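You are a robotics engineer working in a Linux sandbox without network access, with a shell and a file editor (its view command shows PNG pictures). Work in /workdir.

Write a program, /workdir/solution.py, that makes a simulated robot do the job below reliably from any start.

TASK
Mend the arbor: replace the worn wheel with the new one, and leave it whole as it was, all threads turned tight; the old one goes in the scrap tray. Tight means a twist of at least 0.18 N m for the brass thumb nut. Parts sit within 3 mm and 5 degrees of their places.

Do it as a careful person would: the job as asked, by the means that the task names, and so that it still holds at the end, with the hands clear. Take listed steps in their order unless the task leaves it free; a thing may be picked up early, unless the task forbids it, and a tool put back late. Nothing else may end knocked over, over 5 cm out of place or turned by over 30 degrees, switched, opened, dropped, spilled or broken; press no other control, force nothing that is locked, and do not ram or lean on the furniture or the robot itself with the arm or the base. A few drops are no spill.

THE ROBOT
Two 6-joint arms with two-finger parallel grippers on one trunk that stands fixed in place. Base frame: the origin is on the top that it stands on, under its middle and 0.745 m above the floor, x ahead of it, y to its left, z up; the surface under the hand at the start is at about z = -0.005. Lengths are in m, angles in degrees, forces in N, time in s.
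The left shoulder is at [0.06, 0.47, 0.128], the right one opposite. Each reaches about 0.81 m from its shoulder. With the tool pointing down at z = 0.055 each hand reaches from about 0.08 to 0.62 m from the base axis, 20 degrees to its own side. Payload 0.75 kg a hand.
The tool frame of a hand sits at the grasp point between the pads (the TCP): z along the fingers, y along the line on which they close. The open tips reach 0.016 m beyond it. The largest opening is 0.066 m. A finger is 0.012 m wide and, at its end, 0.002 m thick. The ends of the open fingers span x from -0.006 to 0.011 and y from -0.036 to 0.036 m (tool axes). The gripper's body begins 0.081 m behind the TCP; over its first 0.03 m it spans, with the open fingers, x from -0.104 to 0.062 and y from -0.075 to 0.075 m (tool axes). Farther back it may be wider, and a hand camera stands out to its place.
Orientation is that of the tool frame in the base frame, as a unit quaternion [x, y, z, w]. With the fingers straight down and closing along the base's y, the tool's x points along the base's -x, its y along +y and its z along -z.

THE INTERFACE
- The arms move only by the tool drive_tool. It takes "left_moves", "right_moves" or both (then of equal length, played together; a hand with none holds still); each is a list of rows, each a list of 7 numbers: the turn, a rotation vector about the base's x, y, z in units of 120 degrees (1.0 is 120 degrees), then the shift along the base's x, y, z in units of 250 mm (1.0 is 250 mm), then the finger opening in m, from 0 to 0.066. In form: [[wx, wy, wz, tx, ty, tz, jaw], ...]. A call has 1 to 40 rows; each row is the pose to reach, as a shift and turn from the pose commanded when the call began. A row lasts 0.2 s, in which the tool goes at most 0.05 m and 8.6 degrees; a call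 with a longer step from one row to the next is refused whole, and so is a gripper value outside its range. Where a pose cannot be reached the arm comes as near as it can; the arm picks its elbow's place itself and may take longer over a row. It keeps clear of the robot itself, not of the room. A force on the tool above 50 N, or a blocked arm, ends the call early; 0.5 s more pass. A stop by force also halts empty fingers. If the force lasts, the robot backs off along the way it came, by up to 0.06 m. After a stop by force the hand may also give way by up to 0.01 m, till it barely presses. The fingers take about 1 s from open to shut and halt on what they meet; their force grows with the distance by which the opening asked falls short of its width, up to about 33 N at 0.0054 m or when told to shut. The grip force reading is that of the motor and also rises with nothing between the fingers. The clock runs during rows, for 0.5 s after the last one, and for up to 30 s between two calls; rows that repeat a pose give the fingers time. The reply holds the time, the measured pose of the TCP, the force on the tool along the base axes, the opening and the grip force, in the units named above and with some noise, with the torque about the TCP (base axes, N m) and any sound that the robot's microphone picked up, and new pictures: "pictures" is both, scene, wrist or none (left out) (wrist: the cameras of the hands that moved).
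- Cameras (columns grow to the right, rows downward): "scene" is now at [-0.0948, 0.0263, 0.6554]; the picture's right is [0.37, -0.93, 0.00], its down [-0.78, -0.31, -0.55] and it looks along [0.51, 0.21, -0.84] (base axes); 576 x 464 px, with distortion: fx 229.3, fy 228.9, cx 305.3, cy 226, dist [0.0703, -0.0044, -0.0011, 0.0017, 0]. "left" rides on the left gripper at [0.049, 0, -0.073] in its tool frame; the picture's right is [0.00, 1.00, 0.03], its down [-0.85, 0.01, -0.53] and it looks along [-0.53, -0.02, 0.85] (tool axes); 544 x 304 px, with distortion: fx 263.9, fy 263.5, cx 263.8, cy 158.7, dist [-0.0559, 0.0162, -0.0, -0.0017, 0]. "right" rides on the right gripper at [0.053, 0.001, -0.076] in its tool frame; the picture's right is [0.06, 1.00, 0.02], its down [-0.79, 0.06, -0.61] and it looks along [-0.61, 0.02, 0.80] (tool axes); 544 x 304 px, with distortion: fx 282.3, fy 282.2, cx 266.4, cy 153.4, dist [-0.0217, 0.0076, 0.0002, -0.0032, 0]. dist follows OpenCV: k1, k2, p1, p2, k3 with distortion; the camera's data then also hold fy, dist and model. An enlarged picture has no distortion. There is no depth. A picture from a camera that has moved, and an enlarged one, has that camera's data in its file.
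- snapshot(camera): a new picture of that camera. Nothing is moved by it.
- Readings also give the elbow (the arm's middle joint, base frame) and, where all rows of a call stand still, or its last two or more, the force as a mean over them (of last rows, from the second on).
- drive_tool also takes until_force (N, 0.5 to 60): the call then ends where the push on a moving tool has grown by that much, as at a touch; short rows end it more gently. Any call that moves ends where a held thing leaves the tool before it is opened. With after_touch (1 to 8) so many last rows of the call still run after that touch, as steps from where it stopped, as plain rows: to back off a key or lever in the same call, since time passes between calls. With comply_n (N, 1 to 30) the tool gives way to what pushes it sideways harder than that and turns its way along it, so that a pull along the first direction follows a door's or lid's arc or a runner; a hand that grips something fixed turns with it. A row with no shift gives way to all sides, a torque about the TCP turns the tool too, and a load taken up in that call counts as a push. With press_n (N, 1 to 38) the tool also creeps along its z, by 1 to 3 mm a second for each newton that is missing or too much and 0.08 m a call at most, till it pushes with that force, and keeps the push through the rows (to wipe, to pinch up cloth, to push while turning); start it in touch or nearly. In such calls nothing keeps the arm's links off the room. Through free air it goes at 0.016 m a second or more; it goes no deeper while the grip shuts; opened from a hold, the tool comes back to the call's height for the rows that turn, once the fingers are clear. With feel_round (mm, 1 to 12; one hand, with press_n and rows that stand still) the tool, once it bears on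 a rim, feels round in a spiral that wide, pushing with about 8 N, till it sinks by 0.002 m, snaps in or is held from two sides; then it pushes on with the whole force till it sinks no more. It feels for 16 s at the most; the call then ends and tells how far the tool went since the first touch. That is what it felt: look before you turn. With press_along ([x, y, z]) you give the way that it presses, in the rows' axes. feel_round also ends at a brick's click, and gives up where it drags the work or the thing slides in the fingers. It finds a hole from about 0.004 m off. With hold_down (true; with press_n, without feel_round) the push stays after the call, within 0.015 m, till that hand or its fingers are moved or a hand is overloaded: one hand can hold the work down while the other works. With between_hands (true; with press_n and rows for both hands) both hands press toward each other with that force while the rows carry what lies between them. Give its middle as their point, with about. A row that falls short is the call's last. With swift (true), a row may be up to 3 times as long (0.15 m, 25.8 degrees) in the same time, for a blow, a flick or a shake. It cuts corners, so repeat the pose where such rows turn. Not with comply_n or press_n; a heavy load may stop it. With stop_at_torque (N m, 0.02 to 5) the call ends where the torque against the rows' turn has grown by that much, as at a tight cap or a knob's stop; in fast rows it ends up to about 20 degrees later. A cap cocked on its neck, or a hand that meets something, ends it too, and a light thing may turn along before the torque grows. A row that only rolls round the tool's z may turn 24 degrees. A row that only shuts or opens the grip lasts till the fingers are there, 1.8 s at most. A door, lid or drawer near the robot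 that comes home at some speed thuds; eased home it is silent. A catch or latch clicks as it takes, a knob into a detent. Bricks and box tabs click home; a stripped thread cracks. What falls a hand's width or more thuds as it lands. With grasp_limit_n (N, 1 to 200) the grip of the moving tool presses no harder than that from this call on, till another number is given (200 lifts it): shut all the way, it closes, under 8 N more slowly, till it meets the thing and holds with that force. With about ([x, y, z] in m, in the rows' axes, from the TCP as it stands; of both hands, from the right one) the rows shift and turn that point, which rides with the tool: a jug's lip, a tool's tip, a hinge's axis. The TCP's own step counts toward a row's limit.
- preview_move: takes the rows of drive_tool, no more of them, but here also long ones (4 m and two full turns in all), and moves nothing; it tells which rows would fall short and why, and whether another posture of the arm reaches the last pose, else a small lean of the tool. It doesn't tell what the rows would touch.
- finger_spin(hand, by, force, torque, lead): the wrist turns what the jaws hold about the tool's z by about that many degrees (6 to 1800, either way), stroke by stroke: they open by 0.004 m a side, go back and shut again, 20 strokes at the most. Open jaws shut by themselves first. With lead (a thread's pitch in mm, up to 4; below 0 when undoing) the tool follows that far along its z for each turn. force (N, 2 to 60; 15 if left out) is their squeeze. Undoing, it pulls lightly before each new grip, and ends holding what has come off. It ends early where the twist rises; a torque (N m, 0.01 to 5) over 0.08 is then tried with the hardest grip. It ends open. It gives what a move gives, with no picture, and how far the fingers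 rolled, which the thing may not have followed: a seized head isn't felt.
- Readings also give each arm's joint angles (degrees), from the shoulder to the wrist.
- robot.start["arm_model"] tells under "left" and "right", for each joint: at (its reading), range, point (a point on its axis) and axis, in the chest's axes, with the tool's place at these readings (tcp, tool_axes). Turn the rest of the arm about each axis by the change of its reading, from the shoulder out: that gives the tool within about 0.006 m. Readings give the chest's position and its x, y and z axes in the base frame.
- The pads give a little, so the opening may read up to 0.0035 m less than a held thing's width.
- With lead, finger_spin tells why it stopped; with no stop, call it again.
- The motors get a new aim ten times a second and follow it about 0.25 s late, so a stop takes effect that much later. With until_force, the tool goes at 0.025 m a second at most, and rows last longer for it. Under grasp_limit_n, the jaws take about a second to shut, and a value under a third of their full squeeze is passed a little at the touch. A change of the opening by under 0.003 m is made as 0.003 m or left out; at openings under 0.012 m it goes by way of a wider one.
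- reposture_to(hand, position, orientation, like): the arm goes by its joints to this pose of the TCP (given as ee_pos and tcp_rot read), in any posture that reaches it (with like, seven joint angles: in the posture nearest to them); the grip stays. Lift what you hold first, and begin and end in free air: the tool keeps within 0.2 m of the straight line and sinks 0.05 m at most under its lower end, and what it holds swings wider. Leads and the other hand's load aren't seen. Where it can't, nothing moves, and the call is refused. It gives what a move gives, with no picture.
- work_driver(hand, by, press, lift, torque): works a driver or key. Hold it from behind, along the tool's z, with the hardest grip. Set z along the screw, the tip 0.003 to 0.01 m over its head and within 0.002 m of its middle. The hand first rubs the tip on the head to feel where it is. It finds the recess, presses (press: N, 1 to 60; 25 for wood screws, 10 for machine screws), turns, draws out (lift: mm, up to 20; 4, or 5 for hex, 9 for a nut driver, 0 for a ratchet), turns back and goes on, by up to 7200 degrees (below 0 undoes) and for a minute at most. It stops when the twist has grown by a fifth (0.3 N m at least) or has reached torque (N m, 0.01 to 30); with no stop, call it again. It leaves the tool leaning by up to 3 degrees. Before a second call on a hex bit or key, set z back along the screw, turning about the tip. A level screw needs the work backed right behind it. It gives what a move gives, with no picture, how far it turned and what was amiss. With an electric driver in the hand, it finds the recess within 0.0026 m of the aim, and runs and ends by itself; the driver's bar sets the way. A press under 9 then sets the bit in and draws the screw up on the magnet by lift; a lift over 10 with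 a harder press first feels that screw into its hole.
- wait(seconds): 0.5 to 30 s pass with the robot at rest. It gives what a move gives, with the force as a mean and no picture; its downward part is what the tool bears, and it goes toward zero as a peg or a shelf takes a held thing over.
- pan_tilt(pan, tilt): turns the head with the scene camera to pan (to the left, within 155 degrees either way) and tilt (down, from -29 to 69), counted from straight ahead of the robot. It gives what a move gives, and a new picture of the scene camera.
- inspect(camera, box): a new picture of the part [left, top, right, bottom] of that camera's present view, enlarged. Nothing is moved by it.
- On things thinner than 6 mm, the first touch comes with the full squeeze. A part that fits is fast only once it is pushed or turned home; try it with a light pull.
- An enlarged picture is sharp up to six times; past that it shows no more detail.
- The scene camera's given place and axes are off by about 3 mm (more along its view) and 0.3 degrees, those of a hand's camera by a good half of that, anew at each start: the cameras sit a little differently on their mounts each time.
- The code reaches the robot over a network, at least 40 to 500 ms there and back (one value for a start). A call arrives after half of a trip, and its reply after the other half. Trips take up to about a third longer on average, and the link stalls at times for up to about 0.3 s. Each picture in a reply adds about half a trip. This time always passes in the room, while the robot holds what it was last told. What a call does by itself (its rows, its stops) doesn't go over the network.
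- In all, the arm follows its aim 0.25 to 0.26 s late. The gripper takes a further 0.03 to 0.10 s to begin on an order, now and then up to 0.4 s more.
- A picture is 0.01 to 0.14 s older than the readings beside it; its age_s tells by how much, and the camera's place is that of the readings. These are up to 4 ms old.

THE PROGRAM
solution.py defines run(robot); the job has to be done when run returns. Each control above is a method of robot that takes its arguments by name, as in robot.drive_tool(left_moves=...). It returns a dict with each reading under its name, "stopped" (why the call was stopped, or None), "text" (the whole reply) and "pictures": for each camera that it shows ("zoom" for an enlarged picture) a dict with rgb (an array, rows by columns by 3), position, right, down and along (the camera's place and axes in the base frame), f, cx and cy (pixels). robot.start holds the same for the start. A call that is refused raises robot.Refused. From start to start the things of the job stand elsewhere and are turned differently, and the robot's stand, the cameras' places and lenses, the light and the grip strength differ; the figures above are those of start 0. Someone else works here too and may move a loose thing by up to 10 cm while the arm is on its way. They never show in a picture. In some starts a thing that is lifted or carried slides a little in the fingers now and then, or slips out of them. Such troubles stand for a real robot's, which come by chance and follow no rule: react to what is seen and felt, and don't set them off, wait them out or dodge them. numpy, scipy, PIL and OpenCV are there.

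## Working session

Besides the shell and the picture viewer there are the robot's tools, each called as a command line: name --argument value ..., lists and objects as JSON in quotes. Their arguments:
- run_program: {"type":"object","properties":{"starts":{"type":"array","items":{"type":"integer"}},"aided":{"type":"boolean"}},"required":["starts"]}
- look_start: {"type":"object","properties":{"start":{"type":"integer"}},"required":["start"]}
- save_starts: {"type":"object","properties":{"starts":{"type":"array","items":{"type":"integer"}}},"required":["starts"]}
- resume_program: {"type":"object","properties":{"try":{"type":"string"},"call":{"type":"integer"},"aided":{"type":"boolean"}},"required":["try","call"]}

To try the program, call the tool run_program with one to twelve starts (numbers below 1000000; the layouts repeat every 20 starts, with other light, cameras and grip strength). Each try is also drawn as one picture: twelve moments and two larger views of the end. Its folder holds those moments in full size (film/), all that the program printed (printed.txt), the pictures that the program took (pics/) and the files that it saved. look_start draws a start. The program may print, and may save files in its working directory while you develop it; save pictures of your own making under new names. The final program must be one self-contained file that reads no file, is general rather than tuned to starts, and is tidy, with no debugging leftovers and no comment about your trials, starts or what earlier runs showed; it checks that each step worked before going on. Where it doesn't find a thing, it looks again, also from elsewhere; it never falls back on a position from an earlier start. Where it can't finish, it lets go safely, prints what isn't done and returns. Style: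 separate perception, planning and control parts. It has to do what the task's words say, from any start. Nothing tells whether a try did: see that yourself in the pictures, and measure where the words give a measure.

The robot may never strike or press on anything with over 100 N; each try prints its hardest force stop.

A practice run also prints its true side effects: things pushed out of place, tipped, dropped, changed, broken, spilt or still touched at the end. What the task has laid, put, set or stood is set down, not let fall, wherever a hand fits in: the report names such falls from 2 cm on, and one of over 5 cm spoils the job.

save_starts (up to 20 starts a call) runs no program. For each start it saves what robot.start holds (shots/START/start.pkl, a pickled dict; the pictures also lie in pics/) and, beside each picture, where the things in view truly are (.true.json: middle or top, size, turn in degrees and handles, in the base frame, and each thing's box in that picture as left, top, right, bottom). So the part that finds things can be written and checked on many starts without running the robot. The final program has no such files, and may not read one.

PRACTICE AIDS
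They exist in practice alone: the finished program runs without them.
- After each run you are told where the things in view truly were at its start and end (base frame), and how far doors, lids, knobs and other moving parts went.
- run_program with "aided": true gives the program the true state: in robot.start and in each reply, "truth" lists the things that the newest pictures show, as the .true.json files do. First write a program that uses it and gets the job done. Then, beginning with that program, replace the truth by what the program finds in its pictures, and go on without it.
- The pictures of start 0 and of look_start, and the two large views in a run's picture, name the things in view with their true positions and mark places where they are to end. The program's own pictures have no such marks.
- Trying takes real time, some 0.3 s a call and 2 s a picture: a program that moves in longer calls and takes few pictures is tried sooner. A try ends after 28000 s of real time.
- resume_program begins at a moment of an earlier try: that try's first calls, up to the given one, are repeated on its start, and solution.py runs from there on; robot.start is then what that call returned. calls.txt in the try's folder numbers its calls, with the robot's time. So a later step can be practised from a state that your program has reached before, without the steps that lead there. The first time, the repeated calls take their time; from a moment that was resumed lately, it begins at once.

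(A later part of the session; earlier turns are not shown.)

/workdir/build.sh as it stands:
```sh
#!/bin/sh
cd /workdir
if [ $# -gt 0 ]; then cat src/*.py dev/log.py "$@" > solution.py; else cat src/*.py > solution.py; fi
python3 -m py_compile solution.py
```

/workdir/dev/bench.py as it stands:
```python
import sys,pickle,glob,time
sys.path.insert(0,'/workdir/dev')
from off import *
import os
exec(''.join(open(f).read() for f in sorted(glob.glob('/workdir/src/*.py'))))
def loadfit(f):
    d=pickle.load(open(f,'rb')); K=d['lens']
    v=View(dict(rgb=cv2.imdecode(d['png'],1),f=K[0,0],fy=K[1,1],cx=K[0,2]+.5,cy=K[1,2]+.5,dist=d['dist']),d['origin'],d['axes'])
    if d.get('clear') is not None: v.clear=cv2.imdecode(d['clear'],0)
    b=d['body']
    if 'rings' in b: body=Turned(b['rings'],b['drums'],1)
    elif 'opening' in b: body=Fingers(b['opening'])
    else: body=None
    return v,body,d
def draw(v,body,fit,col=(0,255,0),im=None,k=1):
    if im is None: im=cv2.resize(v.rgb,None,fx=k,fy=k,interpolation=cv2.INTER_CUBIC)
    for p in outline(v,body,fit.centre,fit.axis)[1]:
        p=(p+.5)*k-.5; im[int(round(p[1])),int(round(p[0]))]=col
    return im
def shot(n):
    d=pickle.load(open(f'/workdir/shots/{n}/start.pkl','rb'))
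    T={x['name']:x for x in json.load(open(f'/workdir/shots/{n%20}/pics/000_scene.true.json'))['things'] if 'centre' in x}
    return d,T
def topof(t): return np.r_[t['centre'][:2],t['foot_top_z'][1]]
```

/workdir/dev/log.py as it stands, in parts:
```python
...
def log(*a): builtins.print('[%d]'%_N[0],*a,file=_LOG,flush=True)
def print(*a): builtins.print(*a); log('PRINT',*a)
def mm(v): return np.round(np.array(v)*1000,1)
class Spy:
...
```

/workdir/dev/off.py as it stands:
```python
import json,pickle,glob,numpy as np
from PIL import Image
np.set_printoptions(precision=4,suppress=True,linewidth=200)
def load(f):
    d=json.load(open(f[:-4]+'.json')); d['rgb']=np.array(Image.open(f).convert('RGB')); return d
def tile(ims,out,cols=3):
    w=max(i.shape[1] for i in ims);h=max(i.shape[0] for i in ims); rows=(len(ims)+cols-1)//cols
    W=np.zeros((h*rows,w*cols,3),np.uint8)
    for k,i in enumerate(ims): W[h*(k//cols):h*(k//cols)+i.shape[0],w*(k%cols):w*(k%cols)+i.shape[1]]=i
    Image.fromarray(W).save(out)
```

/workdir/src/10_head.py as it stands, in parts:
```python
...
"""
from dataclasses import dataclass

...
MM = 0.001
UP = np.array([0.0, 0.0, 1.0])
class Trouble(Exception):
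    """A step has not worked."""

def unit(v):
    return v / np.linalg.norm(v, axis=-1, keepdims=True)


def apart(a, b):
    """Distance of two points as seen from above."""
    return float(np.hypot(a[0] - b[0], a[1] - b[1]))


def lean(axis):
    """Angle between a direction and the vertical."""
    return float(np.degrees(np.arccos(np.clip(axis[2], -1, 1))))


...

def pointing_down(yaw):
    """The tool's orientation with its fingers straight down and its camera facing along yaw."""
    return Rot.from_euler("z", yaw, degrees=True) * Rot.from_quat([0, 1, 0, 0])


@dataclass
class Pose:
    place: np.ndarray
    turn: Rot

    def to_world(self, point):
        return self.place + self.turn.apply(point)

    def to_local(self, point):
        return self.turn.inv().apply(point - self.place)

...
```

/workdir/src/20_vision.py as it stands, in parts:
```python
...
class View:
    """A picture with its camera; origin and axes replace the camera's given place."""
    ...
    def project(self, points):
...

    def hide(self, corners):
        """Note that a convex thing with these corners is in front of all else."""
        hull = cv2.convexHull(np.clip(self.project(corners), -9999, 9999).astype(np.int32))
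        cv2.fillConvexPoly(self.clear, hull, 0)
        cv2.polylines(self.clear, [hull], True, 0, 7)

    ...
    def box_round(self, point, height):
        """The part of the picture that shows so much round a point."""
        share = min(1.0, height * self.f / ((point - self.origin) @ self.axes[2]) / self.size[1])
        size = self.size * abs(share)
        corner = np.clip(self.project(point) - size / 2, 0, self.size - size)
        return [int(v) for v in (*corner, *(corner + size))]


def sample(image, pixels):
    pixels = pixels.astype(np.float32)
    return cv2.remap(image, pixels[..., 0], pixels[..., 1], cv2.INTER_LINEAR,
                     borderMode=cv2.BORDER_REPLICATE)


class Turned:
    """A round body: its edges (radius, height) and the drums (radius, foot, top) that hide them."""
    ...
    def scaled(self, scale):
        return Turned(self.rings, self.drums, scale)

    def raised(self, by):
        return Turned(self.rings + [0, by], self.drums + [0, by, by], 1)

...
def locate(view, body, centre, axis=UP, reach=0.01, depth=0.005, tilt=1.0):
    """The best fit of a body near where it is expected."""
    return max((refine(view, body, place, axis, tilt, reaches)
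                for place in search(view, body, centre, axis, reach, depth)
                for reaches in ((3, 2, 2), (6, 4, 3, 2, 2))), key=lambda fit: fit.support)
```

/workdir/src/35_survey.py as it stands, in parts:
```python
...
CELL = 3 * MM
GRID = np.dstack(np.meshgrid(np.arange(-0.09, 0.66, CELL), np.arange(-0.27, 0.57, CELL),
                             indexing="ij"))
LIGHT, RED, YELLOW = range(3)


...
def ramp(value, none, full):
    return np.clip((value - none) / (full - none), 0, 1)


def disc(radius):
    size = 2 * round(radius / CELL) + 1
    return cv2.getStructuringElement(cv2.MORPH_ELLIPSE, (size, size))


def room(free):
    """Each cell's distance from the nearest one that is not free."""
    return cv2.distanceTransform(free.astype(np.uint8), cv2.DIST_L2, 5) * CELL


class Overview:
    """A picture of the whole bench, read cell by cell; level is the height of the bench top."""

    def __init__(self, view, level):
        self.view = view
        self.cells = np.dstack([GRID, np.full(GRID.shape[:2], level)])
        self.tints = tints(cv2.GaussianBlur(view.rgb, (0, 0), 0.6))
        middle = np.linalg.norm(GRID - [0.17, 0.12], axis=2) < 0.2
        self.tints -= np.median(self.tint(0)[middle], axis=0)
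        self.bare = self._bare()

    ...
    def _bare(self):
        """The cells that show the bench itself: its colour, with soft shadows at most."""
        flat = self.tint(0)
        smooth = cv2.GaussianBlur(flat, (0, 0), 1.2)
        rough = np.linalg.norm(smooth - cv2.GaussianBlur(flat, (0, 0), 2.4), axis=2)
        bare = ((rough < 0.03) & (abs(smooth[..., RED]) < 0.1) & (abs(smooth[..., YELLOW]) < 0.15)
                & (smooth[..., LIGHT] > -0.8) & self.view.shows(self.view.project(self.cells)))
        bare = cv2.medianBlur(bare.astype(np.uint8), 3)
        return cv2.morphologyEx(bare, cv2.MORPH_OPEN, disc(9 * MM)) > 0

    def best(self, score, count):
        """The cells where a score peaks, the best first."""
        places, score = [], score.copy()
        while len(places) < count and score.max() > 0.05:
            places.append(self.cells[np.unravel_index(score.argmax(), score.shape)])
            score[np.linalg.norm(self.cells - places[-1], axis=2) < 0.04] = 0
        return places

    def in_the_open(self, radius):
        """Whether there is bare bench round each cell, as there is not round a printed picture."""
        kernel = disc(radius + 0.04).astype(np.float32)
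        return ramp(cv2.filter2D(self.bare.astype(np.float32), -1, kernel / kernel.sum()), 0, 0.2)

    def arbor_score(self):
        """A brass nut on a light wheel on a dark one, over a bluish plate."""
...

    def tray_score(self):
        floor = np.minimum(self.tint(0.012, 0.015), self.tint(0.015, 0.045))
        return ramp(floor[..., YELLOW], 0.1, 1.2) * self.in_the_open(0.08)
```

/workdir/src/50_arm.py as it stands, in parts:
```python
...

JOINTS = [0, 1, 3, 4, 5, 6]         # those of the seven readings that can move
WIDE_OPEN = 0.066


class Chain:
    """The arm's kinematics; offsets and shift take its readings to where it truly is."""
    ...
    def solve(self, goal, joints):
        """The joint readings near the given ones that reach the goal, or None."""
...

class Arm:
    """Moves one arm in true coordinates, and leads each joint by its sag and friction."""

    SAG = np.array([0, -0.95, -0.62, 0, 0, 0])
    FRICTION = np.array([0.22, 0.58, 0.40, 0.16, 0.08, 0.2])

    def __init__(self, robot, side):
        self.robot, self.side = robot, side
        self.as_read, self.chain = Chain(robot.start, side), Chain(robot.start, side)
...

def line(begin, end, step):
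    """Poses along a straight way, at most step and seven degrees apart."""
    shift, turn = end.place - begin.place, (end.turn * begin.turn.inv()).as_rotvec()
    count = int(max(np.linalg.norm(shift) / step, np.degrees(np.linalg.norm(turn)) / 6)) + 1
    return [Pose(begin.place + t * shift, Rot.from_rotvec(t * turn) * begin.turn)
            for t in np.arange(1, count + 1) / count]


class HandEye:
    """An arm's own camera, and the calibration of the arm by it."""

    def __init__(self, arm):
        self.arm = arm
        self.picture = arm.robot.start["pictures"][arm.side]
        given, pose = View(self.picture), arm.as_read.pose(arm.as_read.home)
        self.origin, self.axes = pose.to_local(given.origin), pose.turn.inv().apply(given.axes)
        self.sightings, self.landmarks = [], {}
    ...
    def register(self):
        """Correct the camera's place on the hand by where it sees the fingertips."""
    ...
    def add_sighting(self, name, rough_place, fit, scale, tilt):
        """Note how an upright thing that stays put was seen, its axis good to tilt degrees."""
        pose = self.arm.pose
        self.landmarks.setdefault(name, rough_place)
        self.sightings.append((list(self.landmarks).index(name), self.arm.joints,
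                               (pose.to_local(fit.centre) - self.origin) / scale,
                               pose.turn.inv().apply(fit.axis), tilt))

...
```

View /tmp/m.png

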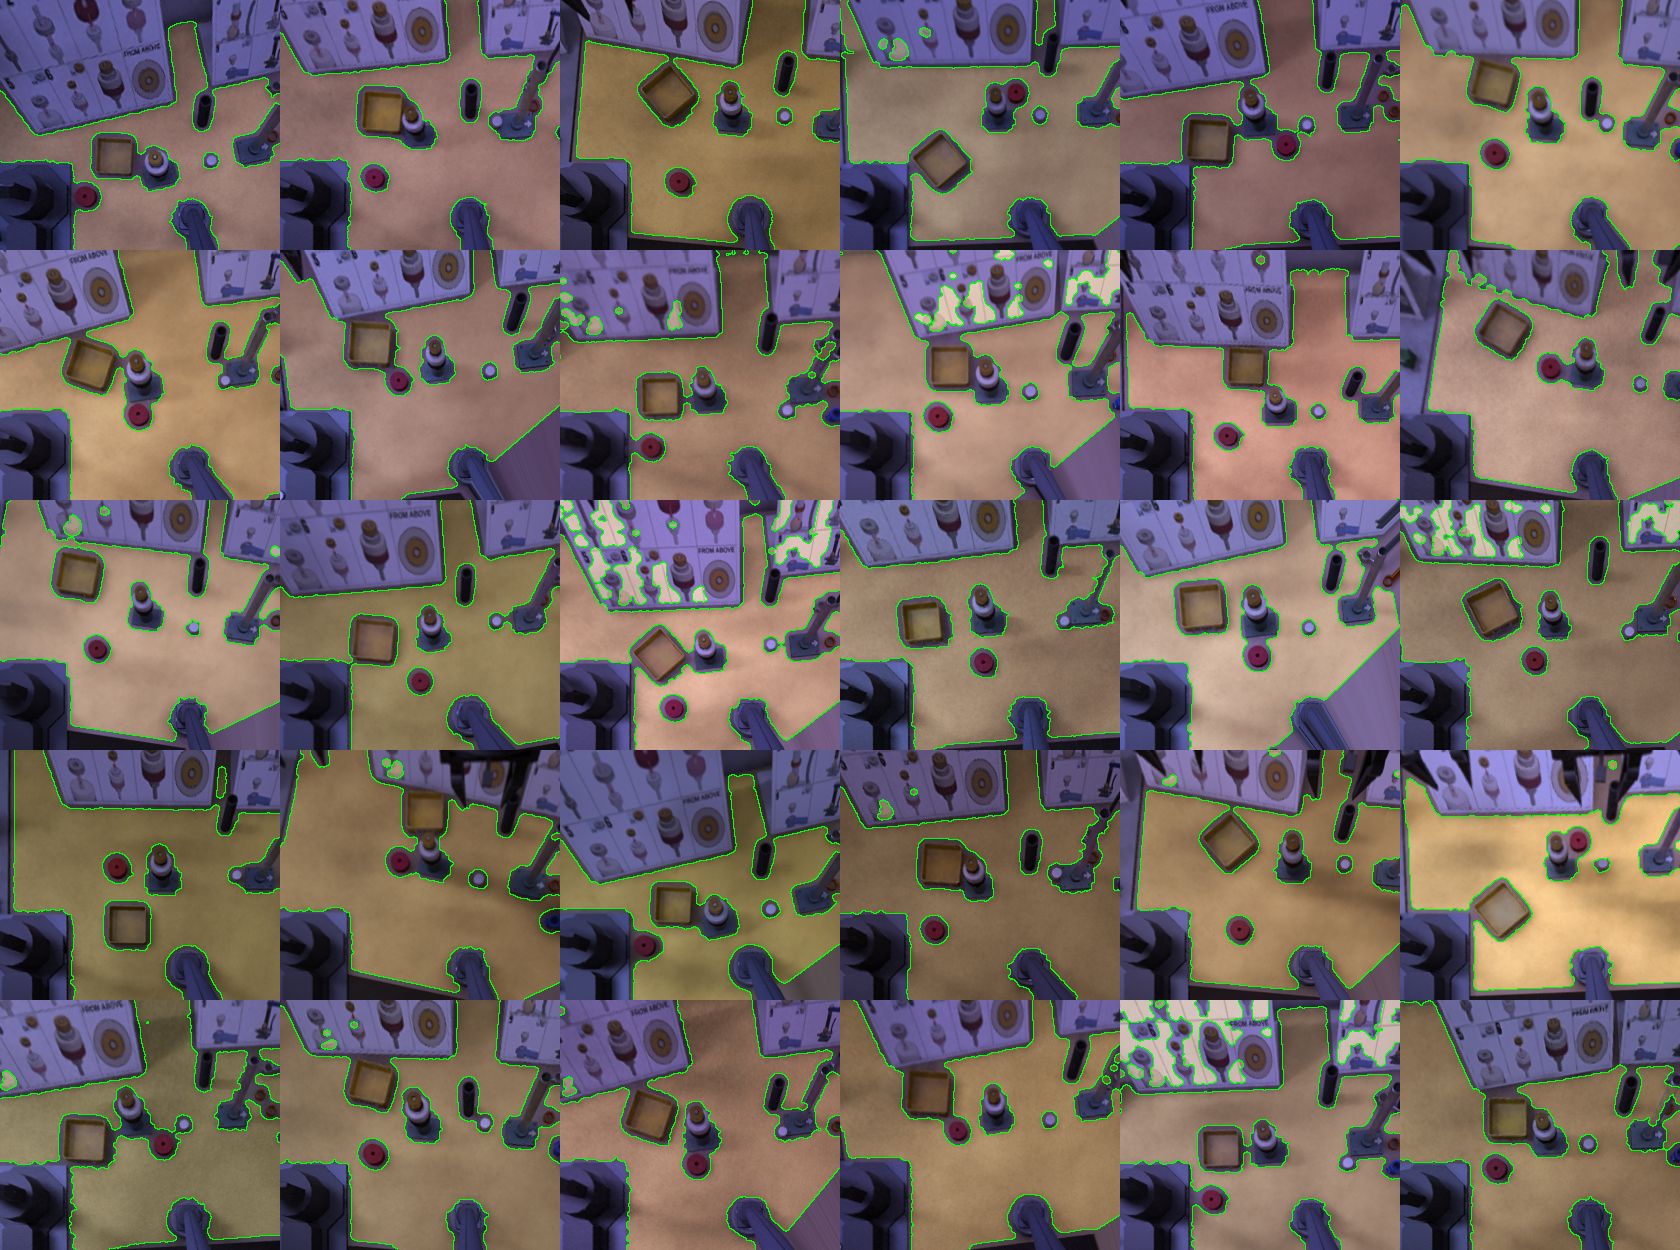

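```bash
cd /workdir && python3 - <<'E'
p='src/35_survey.py'; s=open(p).read()
s=s.replace("np.arange(-0.27, 0.57, CELL)","np.arange(-0.57, 0.57, CELL)").replace("GRID - [0.17, 0.12], axis=2) < 0.2","GRID - [0.15, 0], axis=2) < 0.22")
s=s.replace('''        return cv2.morphologyEx(bare, cv2.MORPH_OPEN, disc(9 * MM)) > 0
''','''        bare = cv2.morphologyEx(bare, cv2.MORPH_OPEN, disc(6 * MM))
        patches = cv2.connectedComponents(bare, connectivity=4)[1]
        return np.isin(patches, np.unique(patches[room(bare) > 0.05]))
''')
s=s.replace('''def room(free):''','''def square(side, yaw):
    steps = np.arange(-0.111, 0.112, CELL)
    points = np.dstack(np.meshgrid(steps, steps, indexing="ij"))
    return abs(points @ turned(yaw).as_matrix()[:2, :2]).max(axis=2) < side / 2


def share(cells, shape):
    """The mean of the cells under a shape that is laid on each of them."""
    return cv2.filter2D(cells.astype(np.float32), -1, np.float32(shape / shape.sum()))


def cell_of(points):
    index = np.round((np.asarray(points)[..., :2] - GRID[0, 0]) / CELL).astype(int)
    return tuple(np.moveaxis(np.clip(index, 0, np.array(GRID.shape[:2]) - 1), -1, 0))


def distances(point):
    return np.linalg.norm(GRID - point[:2], axis=2)


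def room(free):''')
s=s.replace("np.linalg.norm(GRID - [0.15, 0], axis=2) < 0.22","distances([0.15, 0]) < 0.22")
s=s.replace("score[np.linalg.norm(self.cells - places[-1], axis=2) < 0.04] = 0","score[distances(places[-1]) < 0.04] = 0")
s=s.replace('''        kernel = disc(radius + 0.04).astype(np.float32)
        return ramp(cv2.filter2D(self.bare.astype(np.float32), -1, kernel / kernel.sum()), 0, 0.2)
''','''        return ramp(share(self.bare, disc(radius + 0.04)), 0, 0.2)
''')
a=s.index('    def tray_score')
s=s[:a]+'''    def part_score(self, part):
        colour = ramp(self.tint(part.height, 0.7 * part.radius)[..., part.tint[0]], *part.tint[1:])
        return colour * share(~self.bare, disc(part.radius)) * self.in_the_open(part.radius)

    def tray(self):
        """The yellow square on the bench, or None."""
        yellow = ramp(self.tint(Tray.HEIGHT / 2)[..., YELLOW], 0.12, 0.28) * ~self.bare
        best, found, weight = 0.55, None, self.in_the_open(0.08)
        for yaw in range(0, 90, 5):
            inside = square(Tray.SIDE, yaw)
            border = square(Tray.SIDE + 0.04, yaw) & ~inside
            score = (share(yellow - self.bare, inside) - share(yellow, border)) * weight
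            if score.max() > best:
                best, found = score.max(), Tray(self.best(score, 1)[0], yaw)
        return found
'''
s=s.replace('''class Overview:''','''@dataclass
class Tray:
    """The scrap tray; its place is on the bench under its middle."""
    place: np.ndarray
    yaw: float
    SIDE, HEIGHT, FLOOR = 0.11, 0.026, 3.5 * MM


class Overview:''')
s=s.replace("LIGHT, RED, YELLOW = range(3)\n","")
open(p,'w').write(s)
p='src/10_head.py'; s=open(p).read()
s=s.replace('''def pointing_down(yaw):''','''def turned(yaw):
    return Rot.from_euler("z", yaw, degrees=True)


def bearing(direction):
    return float(np.degrees(np.arctan2(direction[1], direction[0])))


def pointing_down(yaw):''').replace('''return Rot.from_euler("z", yaw, degrees=True) * Rot''','return turned(yaw) * Rot')
open(p,'w').write(s)
E
cat > src/30_parts.py <<'E'


# ------------------------------------------------------------------------------------------------
# Perception: the parts of the arbor
# ------------------------------------------------------------------------------------------------

LIGHT, RED, YELLOW = range(3)


@dataclass(frozen=True)
class Part:
    """A part of the stack. Its place is the middle of its top face."""
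    name: str
    radius: float
    height: float
    seat: float         # its place on the arbor, over that of the felt wheel
    grip: tuple         # its place in the tool's frame when it is held well
    tint: tuple         # the tint that marks it, and from where to where that is convincing
    body: Turned


WHEEL = dict(radius=28 * MM, height=18 * MM, grip=(2 * MM, 0, 2.5 * MM),
             body=Turned([(27.8, -0.4), (28, -17), (5.6, -0.5)], [(28, -18, 0)]))
NEW = Part("new wheel", seat=-18 * MM, tint=(RED, 0.3, 1.2), **WHEEL)
WORN = Part("worn wheel", seat=-18 * MM, tint=(LIGHT, -0.2, -1.2), **WHEEL)
FELT = Part("felt wheel", seat=0, tint=(LIGHT, -0.4, 0.5), **WHEEL)
FLANGE = Part("flange", radius=18 * MM, height=9 * MM, seat=9 * MM, grip=(2 * MM, 0, 9 * MM),
              tint=(YELLOW, 0.5, 0),
              body=Turned([(17.8, -0.3), (18, -8.8), (5.6, -0.5)], [(18, -9, 0)]))
NUT = Part("thumb nut", radius=16 * MM, height=16 * MM, seat=25 * MM, grip=(1 * MM, 0, 4 * MM),
           tint=(YELLOW, 0, 0.8),
           body=Turned([(15.5, 0), (16.05, -10.5), (6, 0)], [(16.1, -11, 0), (9.3, -16, -11)]))

# Heights over the top of the felt wheel, which is the arbor's place.
BENCH, SHAFT_END, NUT_OFF = -93 * MM, 27.5 * MM, 36 * MM
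STACK = Turned([(27.8, -0.4), (28, -16.5), (27.95, -33.9)],
               [(28, -36, 0), (18, 0, 9), (16.3, 13, 29)])
SHAFT = Turned([], [(5, -70, 0)])
SHAFT_FACE = Turned([(4.15, 0)], [])
E
cat > /tmp/t.py <<'E'
exec(open('/workdir/dev/bench.py').read())
E=[]
for n in range(60):
    d,T=shot(n); v=View(d['pictures']['scene']); t0=time.time(); o=Overview(v,T['new wheel']['foot_top_z'][0])
    t=o.tray(); w=o.best(o.part_score(NEW),1)[0]; a=o.best(o.arbor_score(),1)[0]
    if t is None: print(n,'none'); continue
    E.append(np.r_[(t.place[:2]-T['scrap tray']['centre'][:2])*1000,(t.yaw-T['scrap tray']['yaw']+45)%90-45,(w[:2]-T['new wheel']['centre'][:2])*1000,(a[:2]-T['felt wheel']['centre'][:2])*1000])
E=np.array(E); print(np.round(np.percentile(E,[0,5,50,95,100],axis=0),1), time.time()-t0)
E
python3 /tmp/t.py
```

```text
47 none
[[ -8.  -11.   -6.  -18.  -13.  -11.   -7. ]
 [ -5.   -7.2  -5.  -13.2 -11.   -6.1  -6. ]
 [  2.   -1.    1.   -6.   -4.    0.   -2. ]
 [ 12.1   6.    5.    4.    1.1   5.    4. ]
 [ 18.    7.   10.    7.    4.    6.    5. ]] 0.4141664505004883
```

```bash
cd /workdir && cat > /tmp/t.py <<'E'
exec(open('/workdir/dev/bench.py').read())
ims=[]
for n in range(60):
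    d,T=shot(n); v=View(d['pictures']['scene']); o=Overview(v,T['new wheel']['foot_top_z'][0])
    t=o.tray(); c=np.array(T['scrap tray']['centre'])
    if t is None or apart(t.place,c)>0.011:
        print(n,None if t is None else np.round((t.place-c)*1000))
        i,j=cell_of(c); w=np.s_[i-35:i+35,j-35:j+35]
        im=sample(v.rgb,v.project(o.cells+0.013*UP))[w]
        y=ramp(o.tint(.013)[...,YELLOW],0.12,0.28)*~o.bare
        m=(np.dstack([y,o.bare,0*y])*255).astype(np.uint8)[w]; m[35,35]=255
        ims.append(cv2.resize(np.hstack([im[::-1,::-1],m[::-1,::-1]]),None,fx=3,fy=3,interpolation=cv2.INTER_NEAREST))
tile(ims,'/tmp/m.png',4)
E
python3 /tmp/t.py
```

```text
1 [ 10.   7. -12.]
4 [ -5. -11. -13.]
10 [ 11.  -3. -13.]
17 [ 13.   2. -13.]
27 [ 18.   5. -14.]
33 [ 11.   6. -13.]
46 [ 13.   4. -14.]
47 None
59 [ 12.   1. -13.]
```

View /tmp/m.png

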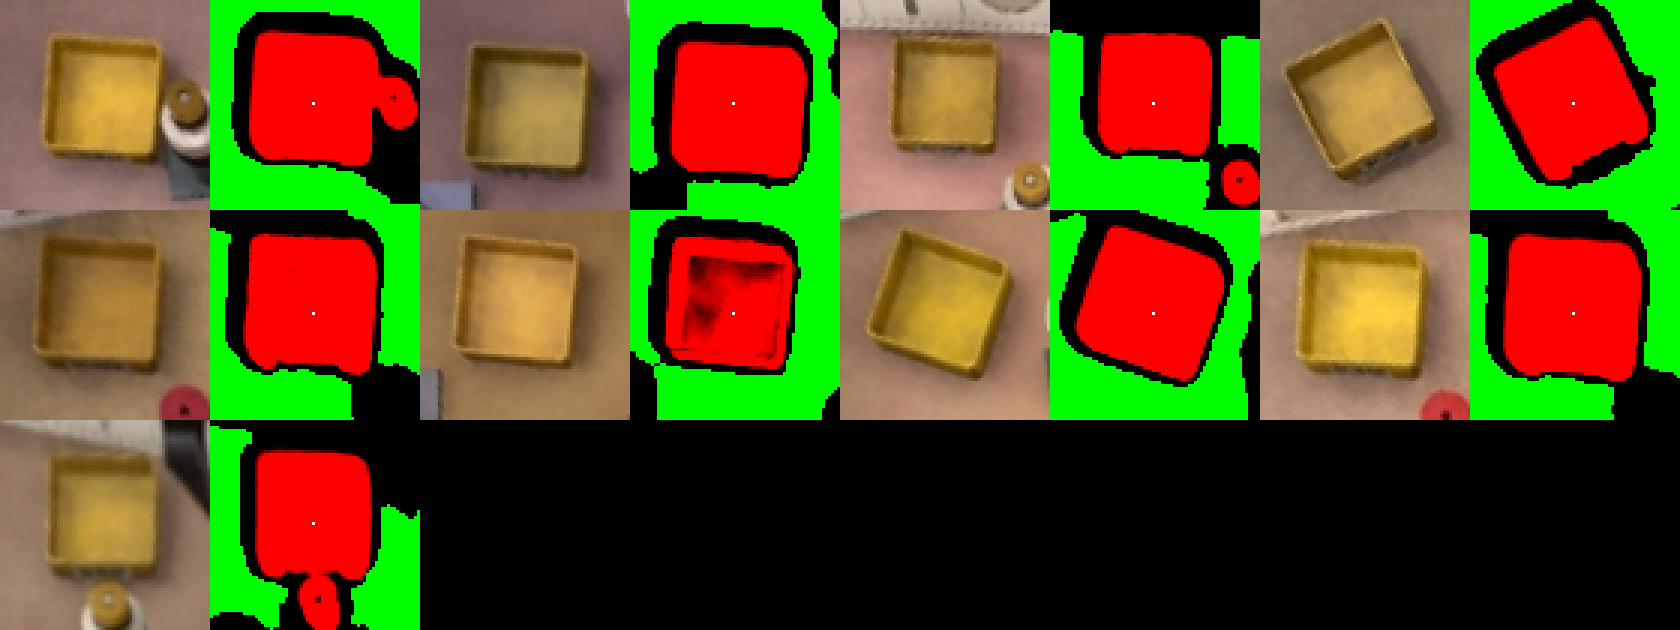

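```bash
cd /workdir && python3 - <<'E'
p='src/35_survey.py'; s=open(p).read()
a=s.index('    def tray(self)')
s=s[:a]+'''    def tray(self):
        """The yellow square on the bench, or None."""
        yellow = ramp(self.tint(0.7 * Tray.HEIGHT)[..., YELLOW], 0.12, 0.28) * ~self.bare
        evidence = cv2.GaussianBlur(yellow - 0.3 * self.bare, (0, 0), 2)
        best, found, weight = 0.45, None, self.in_the_open(0.08)
        for yaw in range(0, 90, 5):
            score = share(evidence, square(Tray.SIDE + 0.01, yaw)) * weight
            if score.max() > best:
                best, found = score.max(), Tray(self.best(score, 1)[0], yaw)
        return found
'''
open(p,'w').write(s)
E
cat > /tmp/t.py <<'E'
exec(open('/workdir/dev/bench.py').read().replace("XX",""))
E=[]
for n in range(60):
    d,T=shot(n); v=View(d['pictures']['scene']); t0=time.time(); o=Overview(v,T['new wheel']['foot_top_z'][0])
    t=o.tray(); 
    if t is None: print(n,'none'); continue
    yellow = ramp(o.tint(0.7 * Tray.HEIGHT)[..., YELLOW], 0.12, 0.28) * ~o.bare
    sc=share(cv2.GaussianBlur(yellow - 0.3 * o.bare, (0, 0), 2), square(.12,t.yaw)); w=o.in_the_open(.08)
    far=distances(t.place)>.1
    E.append(np.r_[(t.place[:2]-T['scrap tray']['centre'][:2])*1000,(t.yaw-T['scrap tray']['yaw']+45)%90-45,sc[cell_of(t.place)],w[cell_of(t.place)],sc[far].max(),(sc*w)[far].max()])
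E=np.array(E); print(np.round(np.percentile(E,[0,5,50,95,100],axis=0),2), time.time()-t0)
E
python3 /tmp/t.py
```

```text
[[-11.    -8.    -1.     0.76   1.     0.08   0.08]
 [ -7.05  -7.    -1.     0.79   1.     0.15   0.14]
 [  1.    -1.5    0.     0.91   1.     0.22   0.21]
 [  8.     4.     2.     0.97   1.     0.31   0.28]
 [  9.     6.     4.     0.98   1.     0.41   0.32]] 0.1460115909576416
```

```bash
cd /workdir && python3 - <<'E'
p='src/35_survey.py'; s=open(p).read()
s=s.replace('''    def in_the_open(self''','''    def covered_by(self, place, radius, height):
        """The cells that an upright round thing stands on or hides."""
        eye, covered = self.view.origin, np.zeros(GRID.shape[:2], bool)
        above = eye[2] - self.cells[0, 0, 2]
        for stretch in above / (above - np.linspace(0, height, 6)):
            covered |= distances(eye + stretch * (place - eye)) < radius * stretch
        return covered

    def in_the_open(self''')
s+='''

class Head:
    """Finds things with the head camera; each guess by colour is checked in an enlarged view."""

    DIRECTIONS = (15, 58), (40, 52), (-20, 58)

    def __init__(self, robot):
        self.robot, self.direction, self.wide = robot, None, None
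        self.shift, self.level = np.zeros(3), -0.005

    def _placed(self, picture):
        view = View(picture)
        view.origin = view.origin + self.shift
        return view

    def overview(self, direction=DIRECTIONS[0]):
        if direction == self.direction:
            reply = self.robot.snapshot(camera="scene")
        else:
            reply = self.robot.pan_tilt(pan=direction[0], tilt=direction[1])
        self.direction, self.wide = direction, self._placed(reply["pictures"]["scene"])
        return Overview(self.wide, self.level)

    def look(self, point, height):
        reply = self.robot.inspect(camera="scene", box=self.wide.box_round(point, height))
        return self._placed(reply["pictures"]["zoom"])

    def find_arbor(self):
        """The arbor's place and the scale of its parts."""
        for overview in map(self.overview, self.DIRECTIONS):
            for foot in overview.best(overview.arbor_score(), 3):
                view = self.look(foot - BENCH * UP, 0.15)
                fit = locate(view, STACK, foot - BENCH * UP, reach=0.018, depth=0.08, tilt=0.1)
                if fit.support > 0.65:
                    sight = fit.centre - view.origin
                    scale = (self.level - view.origin[2]) / (sight[2] + BENCH)
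                    return view.origin + scale * sight, scale
        raise Trouble("the arbor is not to be seen")

    def find_tray(self):
        for overview in map(self.overview, self.DIRECTIONS):
            tray = overview.tray()
            if tray:
                return tray
        raise Trouble("the scrap tray is not to be seen")

    def find_part(self, part, scale, likely=1.0):
        """The place of a part that lies on the bench; likely weighs the cells."""
        for overview in map(self.overview, self.DIRECTIONS):
            for foot in overview.best(overview.part_score(part) * likely, 4):
                top = foot + part.height * scale * UP
                view = self.look(top, 0.15)
                fit = locate(view, part.body.scaled(scale), top, reach=0.025, depth=0, tilt=0.1)
                if fit.support > 0.65:
                    return view.at_height(fit.centre, top[2])
        raise Trouble(f"the {part.name} is not to be seen")
'''
open(p,'w').write(s)

p='src/20_vision.py'; s=open(p).read()
s=s.replace('''    def hide(self''','''    def at_height(self, point, z):
        """Where the line of sight through a point is at that height."""
        sight = point - self.origin
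        return self.origin + sight * (z - self.origin[2]) / sight[2]

    def hide(self''')
open(p,'w').write(s)

p='src/50_arm.py'; s=open(p).read()
a=s.index('JOINTS = '); b=s.index('class Arm:')
chain=s[a:b].replace('WIDE_OPEN = 0.066\n','')
c=s.index('def line('); d=s.index('class HandEye')
line=s[c:d].replace('seven degrees','six degrees'); handeye=s[d:]
open('src/40_plan.py','w').write('''

# ------------------------------------------------------------------------------------------------
# Planning
# ------------------------------------------------------------------------------------------------

'''+chain+line+'''def swing(shoulder, begin, end):
    """Poses along a way that bends round the shoulder and keeps the wrist within its range."""
    def polar(pose):
        out = pose.place - shoulder
        roll = turned(-bearing(out)) * pose.turn * pointing_down(0).inv()
        return np.r_[np.hypot(*out[:2]), 0, out[2], bearing(out), roll.as_rotvec(degrees=True)]

    a, b = polar(begin), polar(end)
    length = np.hypot(np.linalg.norm((b - a)[:3]), np.radians(b[3] - a[3]) * max(a[0], b[0]))
    count = int(max(length / 0.03, np.linalg.norm((b - a)[4:] + (b[3] - a[3]) * UP) / 6)) + 1
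    return [Pose(shoulder + turned(p[3]).apply(p[:3]),
                 turned(p[3]) * Rot.from_rotvec(p[4:], degrees=True) * pointing_down(0))
            for p in np.linspace(a, b, count + 1)[1:]]


def hand_at(place, yaw, point, axis=-UP):
    """The tool's pose that brings a point of its frame to a place, and an axis of it upright."""
    turn = pointing_down(yaw)
    turn = Rot.align_vectors([UP], [turn.apply(axis)])[0] * turn
    return Pose(place - turn.apply(point), turn)


class Planner:
    """Chooses free places on the bench, and the hand's yaw that keeps it off tall things."""

    # The gripper's body as discs (x, y, radius) in the tool's frame.
    HAND = np.array([[0, 0.045, 0.038], [0, -0.045, 0.038], [0.05, 0, 0.025], [-0.04, 0, 0.032],
                     [-0.078, 0, 0.028]])

    def __init__(self, arm, overview, arbor, low_things):
        self.arm, self.arbor = arm, arbor
        unknown = ~overview.bare & ~overview.covered_by(arbor, 0.06, 0.11)
        for place, radius in low_things:
            unknown &= ~overview.covered_by(place, radius + 0.015, 0.025)
        _, blobs, sizes, _ = cv2.connectedComponentsWithStats(unknown.astype(np.uint8))
        large = np.hypot(sizes[:, cv2.CC_STAT_WIDTH], sizes[:, cv2.CC_STAT_HEIGHT]) * CELL > 0.09
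        tall = unknown & large[blobs] | (distances(arbor) < 0.015)
        self.headroom = room(~tall) - room(tall)

    def clearance(self, pose):
        centres = pose.to_world(self.HAND * [1, 1, 0])
        return float((self.headroom[cell_of(centres)] - self.HAND[:, 2]).min())

    def yaw_at(self, place, choices=range(0, 360, 10)):
        """The yaw for working on the bench there."""
        outward = bearing(place - self.arm.chain.shoulder)

        def merit(yaw):
            roll = abs((yaw - outward + 180) % 360 - 180)
            clearance = min(0.04, self.clearance(Pose(place, pointing_down(yaw))))
            return clearance - 0.06 * MM * roll - (roll > 155)

        return max(choices, key=merit)

    def parking(self, radius, overview, taken):
        """A free place on the bench, within easy reach and near the arbor."""
        reach = distances(self.arm.chain.shoulder)
        spare = np.min([room(overview.bare) - radius - 0.03, self.headroom - 0.1, reach - 0.22,
                        0.51 - reach, *(distances(place) - radius - 0.065 for place in taken)], 0)
        merit = np.minimum(spare, 0) - 0.05 * distances(self.arbor)
        cell = np.unravel_index(merit.argmax(), merit.shape)
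        if spare[cell] < -0.025:
            raise Trouble("there is no free place on the bench")
        return overview.cells[cell]
''')
open('src/50_arm.py','w').write('''

# ------------------------------------------------------------------------------------------------
# Control: the arm
# ------------------------------------------------------------------------------------------------

class Arm:
    """Moves one arm in true coordinates, and leads each joint by its sag and friction."""

    SAG = np.array([0, -0.95, -0.62, 0, 0, 0])
    FRICTION = np.array([0.22, 0.58, 0.40, 0.16, 0.08, 0.2])
    WIDE_OPEN = 0.066

    def __init__(self, robot, side):
        self.robot, self.side = robot, side
        self.as_read, self.chain = Chain(robot.start, side), Chain(robot.start, side)
        self.lead = self.SAG.copy()         # the command less the reading
        self.jaw = self.WIDE_OPEN
        self._take(robot.start)

    def _take(self, reply):
        """Keep a reply's readings; the tool's place is read more finely than the joints are."""
        joints = np.array(reply[self.side + "_joint angles"])[JOINTS]
        pose = Pose(np.array(reply[self.side + "_ee_pos"]), self.as_read.pose(joints).turn)
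        finer = self.as_read.solve(pose, joints)
        self.joints = joints if finer is None else finer
        self.width = reply[self.side + "_width"]
        self.force = float(np.linalg.norm(reply[self.side + "_contact_force"]))
        self.twist = reply[self.side + "_torque"][2]

    @property
    def pose(self):
        return self.chain.pose(self.joints)

    @property
    def yaw(self):
        return bearing(self.pose.turn.apply([-1, 0, 0]))

    def _drive(self, commands, **options):
        """Send joint commands as rows, and keep track of how far the command leads."""
        begin = self.as_read.pose(self.joints + self.lead)
        rows = []
        for pose in map(self.as_read.pose, commands):
            turn = (pose.turn * begin.turn.inv()).as_rotvec(degrees=True)
            rows.append(np.r_[turn / 120, (pose.place - begin.place) / 0.25, self.jaw].tolist())
        reply = self.robot.drive_tool(**{self.side + "_moves": rows}, **options)
        self._take(reply)
        self.lead = self.SAG.copy() if reply["stopped"] else commands[-1] - self.joints
        if reply["stopped"]:
            raise Stopped(reply["stopped"])

    def follow(self, poses, free=True):
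        """Go through the poses, one a row. Not free: the tool may touch something."""
        commands, command, reached, joints = [], self.joints + self.lead, self.joints, self.joints
        for pose in poses:
            joints = self.chain.solve(pose, joints)
            if joints is None:
                raise Trouble("a place is out of the arm's reach")
            moves = abs(joints - reached) > 0.05
            led = joints + self.SAG + np.sign(joints - reached) * self.FRICTION
            command, reached = np.where(moves, led, command), np.where(moves, joints, reached)
            commands.append(command)
        for first in range(0, len(commands), 28):
            self._drive(commands[first:first + 28])
        if free:
            self.lead = np.clip(self.lead, self.SAG - self.FRICTION, self.SAG + self.FRICTION)

    def move(self, goal, step=0.02, free=True):
        self.follow(line(self.pose, goal, step), free)

    def travel(self, goal, height):
        """Go up to that height, across, and down to the goal."""
        above = goal.raised(max(0, height - goal.place[2]))
        if self.pose.place[2] < height - 5 * MM:
            self.move(self.pose.raised(height - self.pose.place[2]))
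        self.follow(swing(self.chain.shoulder, self.pose, above))
        if goal.place[2] < height:
            self.move(goal)

    def withdraw(self):
        """Draw the hand up toward its shoulder and aside, out of the head camera's way."""
        shoulder = self.chain.shoulder
        for angle in bearing(self.pose.place - shoulder), -30 * np.sign(shoulder[1]):
            rest = Pose(shoulder + turned(angle).apply([0.23, 0, 0.19]), pointing_down(angle))
            self.follow(swing(shoulder, self.pose, rest))

    def settle(self, goal, within=0.8 * MM, tries=8):
        """Correct the pose till it is that near to the goal."""
        for _ in range(tries):
            place = self.pose.place
            if apart(place, goal.place) < within and abs(place[2] - goal.place[2]) < 1.2 * MM:
                return
            if self.force > 14:
                raise Trouble("the hand has met something")
            self.move(goal, step=0.004)

    def relax(self):
        """Stop pushing: put the command where the arm stays at rest without friction's help."""
        self._drive([self.joints + self.SAG])

    def lower(self, goal, beyond):
        """Go down, so far beyond the goal at most, till the hand is held up; tells whether it is."""
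        for depth in np.arange(4 * MM, beyond + 4.1 * MM, 3 * MM):
            self.move(goal.raised(-depth), step=3 * MM, free=False)
            if self.pose.place[2] > goal.place[2] - depth + 3 * MM:
                self.relax()
                return True
        return False

    def set_jaw(self, opening, **options):
        self.jaw = min(opening, self.WIDE_OPEN)
        self._drive([self.joints + self.lead] * 2, **options)

    def roll(self, to, step, rise=0.0, **options):
        """Turn the last joint to that reading, while the others only raise the hand."""
        self.relax()
        begin = self.joints + self.lead
        end = self.chain.solve(self.pose.raised(rise), self.joints) + self.lead
        end[5] = to
        commands = np.linspace(begin, end, int(abs(to - begin[5]) / step) + 2)[1:]
        for some in np.array_split(commands, int(abs(to - begin[5]) / 165) + 1):
            self._drive(some, **options)

    def wind(self, by):
        """Turn the last joint's command on a little, and hold it."""
        self._drive([self.joints + self.lead + [0, 0, 0, 0, 0, by]] * 3)


'''+handeye)
p='src/10_head.py'; s=open(p).read()
s=s.replace('''def unit(v)''','''class Stopped(Trouble):
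    """The robot has ended a move early."""


def unit(v)''')
open(p,'w').write(s)
E
cat > src/60_job.py <<'E'


# ------------------------------------------------------------------------------------------------
# Control: the job
# ------------------------------------------------------------------------------------------------

class Mender:
    LOOK = (-0.012, 0, 0.04)        # where a thing is in the tool's frame while it is looked at
    # The views for the calibration: the yaw from straight outward, and the arbor's place.
    VIEWS = ((60, (-0.06, 0, 0.11)), (110, (-0.04, 0, 0.08)), (30, (-0.08, 0, 0.08)),
             (-60, (-0.05, 0, 0.08)), (0, (-0.03, 0, 0.07)))
    SWEEP = 160                     # of the wrist, either way
    TIGHT = 0.3                     # N m, over what the wrist's own friction takes

    def __init__(self, robot):
        self.arms = [Arm(robot, "left"), Arm(robot, "right")]
        self.head = Head(robot)
        self.arm = self.eye = self.planner = self.arbor = self.scale = self.first_look = None
        self.places, self.held, self.shaft_end = {}, None, None

    def over_arbor(self, height):
        return self.arbor + height * self.scale * UP

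    def on_shaft(self, place):
        return apart(place, self.arbor) < 0.008 and place[2] > self.over_arbor(-0.03)[2]

    def yaw_at(self, place):
        if self.on_shaft(place):
            return bearing(self.arbor - self.arm.chain.shoulder)
        return self.planner.yaw_at(place)

    def go(self, goal):
        if apart(goal.place, self.arm.pose.place) < 0.03 and self.on_shaft(goal.to_world(self.LOOK)):
            self.arm.travel(goal, goal.place[2])
        else:
            self.arm.travel(goal, self.over_arbor(SHAFT_END)[2] + 0.04)

    # -- Getting ready

    def survey(self):
        for arm in self.arms:
            if abs(arm.pose.place[1]) < 0.3:
                arm.withdraw()
        self.arbor, self.scale = self.head.find_arbor()
        self.places = {NEW: self.head.find_part(NEW, self.scale)}
        low_things = (self.places[NEW], NEW.radius), (self.head.find_tray().place, 0.08)
        self.arm = min(self.arms, key=lambda arm: sum(apart(place, arm.chain.shoulder)
                                                      for place, _ in low_things))
        self.first_look = self.head.overview()
        self.planner = Planner(self.arm, self.first_look, self.arbor, low_things)

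    def calibrate(self):
        """Look at the arbor from several sides, to learn the arm's errors and the parts' scale."""
        self.eye, rough = HandEye(self.arm), self.arbor
        outward, registered = bearing(rough - self.arm.chain.shoulder), False
        for yaw, point in self.VIEWS:
            self.arm.travel(hand_at(self.arbor, outward + yaw, point), 0)
            registered = registered or self.eye.register()
            doubt = 0.015 if self.eye.sightings else 0.035
            fit = locate(self.eye.look(self.arbor, 0.09 + 1.5 * doubt), STACK.scaled(self.scale),
                         self.arbor, reach=doubt, depth=doubt / 2, tilt=10)
            if registered and fit.support > 0.7:
                self.eye.add_sighting("arbor", rough, fit, self.scale, 0.2)
                self.scale, marks = self.eye.calibrate(self.scale)
                self.arbor = marks["arbor"]
        self.head.shift += self.arbor - rough
        self.head.level = self.over_arbor(BENCH)[2]
        self.places[NEW] = self.places[NEW] + self.arbor - rough
        self.places.update({part: self.over_arbor(part.seat) for part in (NUT, FLANGE, FELT, WORN)})
        if len(self.eye.sightings) < 3:
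            raise Trouble("the hand camera does not show the arbor well")

    # -- Looking

    def see(self, part, place, reach=0.008, tilt=1.0):
        """A part as the hand camera shows it near that place."""
        body = part.body
        if self.on_shaft(place) and part is not NUT:
            body = body + SHAFT.raised(SHAFT_END - (place[2] - self.arbor[2]) / self.scale)
        view = self.eye.look(place - part.height / 2 * UP, 2.4 * part.radius + 2 * reach + 0.012)
        fit = locate(view, body.scaled(self.scale), place, reach=reach, depth=0.008, tilt=tilt)
        if fit.support < 0.68:
            raise Trouble(f"the {part.name} is not where it should be")
        return fit

    def visit(self, part, place):
        """Hold the open hand over a part, and note exactly where it is."""
        self.arm.jaw = min(2 * part.radius * self.scale + 0.02, Arm.WIDE_OPEN)
        self.go(hand_at(place, self.yaw_at(place), self.LOOK))
        fit = self.see(part, place, reach=0.008 if self.on_shaft(place) else 0.02)
        self.places[part] = fit.centre
        return fit

    def find(self, part):
        """Go to a part: where it was last, else on the arbor, else anywhere on the bench."""
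        for place in self.places[part], self.over_arbor(NUT_OFF if part is NUT else part.seat):
            with suppress(Trouble):
                return self.visit(part, place)
        self.stand_back()
        likely = 0.3 + share(self.first_look.bare, disc(part.radius))
        return self.visit(part, self.head.find_part(part, self.scale, likely))

    def measure_shaft(self):
        """The shaft has play in its stand: see where its end is now."""
        end = self.over_arbor(SHAFT_END)
        self.go(hand_at(end, self.yaw_at(end), (-0.005, 0, 0.028)))
        view = self.eye.look(end, 0.04)
        fit = locate(view, SHAFT_FACE.scaled(self.scale), end, reach=0.006, depth=0, tilt=0.1)
        if fit.support < 0.7:
            raise Trouble("the end of the shaft is not where it should be")
        self.shaft_end = view.at_height(fit.centre, end[2])

    def in_hand(self, part):
        """The place and the axis of the held part in the tool's frame."""
        pose = self.arm.pose
        fit = self.see(part, pose.to_world(part.grip), tilt=5)
        axis = pose.turn.inv().apply(fit.axis)
        return pose.to_local(fit.centre), axis if lean(-axis) > 2.5 else -UP

    # -- Handling

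    def grip(self, part, place, force):
        self.arm.settle(hand_at(place, self.arm.yaw, part.grip), within=MM)
        self.arm.set_jaw(0, grasp_limit_n=force)
        if abs(self.arm.width - 2 * part.radius * self.scale + MM) > 4 * MM:
            self.let_go(part)
            raise Trouble(f"the fingers have not got the {part.name}")

    def let_go(self, part):
        self.arm.set_jaw(2 * part.radius * self.scale + 0.012)
        self.held = None

    def pick(self, part):
        place = self.find(part).centre
        self.arm.settle(hand_at(place, self.arm.yaw, part.grip).raised(0.024), within=1.5 * MM)
        self.grip(part, place, 30)
        self.held = part
        lift = 0.02
        if self.on_shaft(place):
            lift = self.over_arbor(SHAFT_END + part.height)[2] - place[2] + 0.012
        self.arm.move(self.arm.pose.raised(lift), step=0.005)
        self.in_hand(part)

    def set_down(self, part, spot, yaw):
        place = spot + part.height * self.scale * UP
        self.go(hand_at(place, yaw, part.grip).raised(0.035))
        point, axis = self.in_hand(part)
        goal = hand_at(place, yaw, point, axis)
        self.arm.move(goal.raised(0.006), step=0.006)
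        rests = self.arm.lower(goal, beyond=0.012)
        if not rests or self.arm.pose.place[2] > goal.place[2] + 0.008:
            raise Trouble(f"the {part.name} does not come to rest where it should")
        self.places[part] = self.arm.pose.to_world(point)
        self.let_go(part)
        self.arm.move(self.arm.pose.raised(0.035), step=0.007)
        self.places[part] = self.see(part, self.places[part]).centre

    def park(self, part):
        self.pick(part)
        taken = [place for other, place in self.places.items() if other is not part]
        spot = self.planner.parking(part.radius * self.scale, self.head.overview(), taken)
        self.set_down(part, spot, self.yaw_at(spot))

    def scrap(self, part):
        self.stand_back()
        tray = self.head.find_tray()
        self.pick(part)
        yaw = self.planner.yaw_at(tray.place, tray.yaw + np.arange(45, 360, 90))
        self.set_down(part, tray.place + Tray.FLOOR * UP, yaw)

    def mount(self, part):
        self.measure_shaft()
        self.pick(part)
        yaw = self.yaw_at(self.arbor)
        mouth = self.shaft_end + part.height * self.scale * UP
        seat = self.over_arbor(NUT_OFF if part is NUT else part.seat)
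        self.go(hand_at(mouth, yaw, part.grip).raised(0.014))
        point, axis = self.in_hand(part)
        entry = hand_at(mouth, yaw, point, axis)
        self.arm.settle(entry.raised(3 * MM), within=0.6 * MM)
        self.arm.move(entry.raised(-5 * MM), step=2 * MM, free=False)
        if self.arm.pose.place[2] > entry.place[2] - 2 * MM:
            raise Trouble(f"the {part.name} does not go onto the shaft")
        goal = hand_at(seat + 0.5 * (mouth - seat) * [1, 1, 0], yaw, point, axis)
        if self.arm.pose.place[2] > goal.place[2] + 0.008:
            self.arm.move(goal.raised(0.004), step=0.004, free=False)
        self.arm.lower(goal, beyond=0.004)
        self.let_go(part)
        self.places[part] = seat
        if abs(self.visit(part, seat).centre[2] - seat[2]) > 3 * MM:
            raise Trouble(f"the {part.name} does not sit in its place")

    def stand_back(self):
        pose = self.arm.pose
        self.go(pose.raised(max(0, self.over_arbor(SHAFT_END)[2] + 0.04 - pose.place[2])))
        self.arm.withdraw()

    # -- The thumb nut

    def take_hold_of_nut(self, wrist, force):
        self.arm.roll(wrist, step=20)
        self.grip(NUT, np.r_[self.arbor[:2], self.places[NUT][2]], force)

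    def undo_nut(self):
        """Turn the nut till it rises no more."""
        heights = [self.visit(NUT, self.places[NUT]).centre[2]]
        self.arm.move(hand_at(self.places[NUT], self.arm.yaw, NUT.grip).raised(0.02))
        for stroke in range(16):
            self.take_hold_of_nut(-self.SWEEP, 20 if stroke else 33)
            self.arm.roll(self.SWEEP, step=16)
            self.places[NUT] = self.see(NUT, self.places[NUT], tilt=0.2).centre
            self.let_go(NUT)
            heights.append(self.places[NUT][2])
            if (stroke and heights[-1] - heights[-3] < 1.2 * MM
                    and heights[-1] > self.over_arbor(NUT_OFF - 4 * MM)[2]):
                return
        raise Trouble("the thumb nut does not come off its thread")

    def tighten_nut(self):
        self.visit(NUT, self.places[NUT])
        self.arm.move(hand_at(self.places[NUT], self.arm.yaw, NUT.grip).raised(0.02))
        for _ in range(16):
            self.take_hold_of_nut(self.SWEEP, 16)
            tight = False
            try:
                self.arm.roll(-self.SWEEP, step=8, rise=-3 * MM, stop_at_torque=0.12)
            except Stopped:
                for _ in range(12):
                    self.arm.wind(-0.6)
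                    if self.arm.twist > self.TIGHT + 0.1:
                        tight = True
                        break
            self.places[NUT] = self.see(NUT, self.places[NUT], tilt=0.2).centre
            self.let_go(NUT)
            if tight:
                return
        raise Trouble("the thumb nut does not come tight")


def run(robot):
    mender = Mender(robot)
    steps = [("find the things", mender.survey), ("calibrate the arm", mender.calibrate),
             ("undo the thumb nut", mender.undo_nut),
             *((f"take off the {part.name}", partial(mender.park, part))
               for part in (NUT, FLANGE, FELT)),
             ("put the worn wheel in the scrap tray", partial(mender.scrap, WORN)),
             *((f"fit the {part.name}", partial(mender.mount, part))
               for part in (NEW, FELT, FLANGE, NUT)),
             ("tighten the thumb nut", mender.tighten_nut),
             ("take the hand clear", mender.stand_back)]
    for name, step in steps:
        print(name)
        step()
E
sed -i 's/^from dataclasses import dataclass/from contextlib import suppress\nfrom dataclasses import dataclass\nfrom functools import partial/' src/10_head.py
cat > dev/spy.py <<'E'
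_run=run
def run(robot):
    global SPY
    SPY=Spy(robot); _run(SPY)
NAMES={'thumb nut':'brass thumb nut','flange':'clamping flange'}
def truths(name): return [(x['centre'],x['tilt'],x['yaw']) for x in SPY.truth or [] if x['name']==NAMES.get(name,name) and 'centre' in x]
_see=Mender.see
def see(self,part,place,**kw):
    try: fit=_see(self,part,place,**kw)
    except Trouble: log('   NOT SEEN',part.name,truths(part.name)); raise
    log('   SEE',part.name,'rel/s',mm((fit.centre-self.arbor)/self.scale),'local',mm(self.arm.pose.to_local(fit.centre)),np.round(np.degrees(self.arm.pose.turn.inv().apply(fit.axis)[:2]),1),'sup %.2f'%fit.support,*truths(part.name),*truths('arbor shaft')); return fit
Mender.see=see
_cal=Mender.calibrate
def cal(self):
    log('ROUGH',mm(self.arbor),self.scale,{k.name:mm(v) for k,v in self.places.items()})
    _cal(self); log('CAL',self.scale,mm(self.arbor),self.arm.chain.offsets,mm(self.arm.chain.shift))
Mender.calibrate=cal
E
./build.sh dev/spy.py
```

```text
(no output)
```

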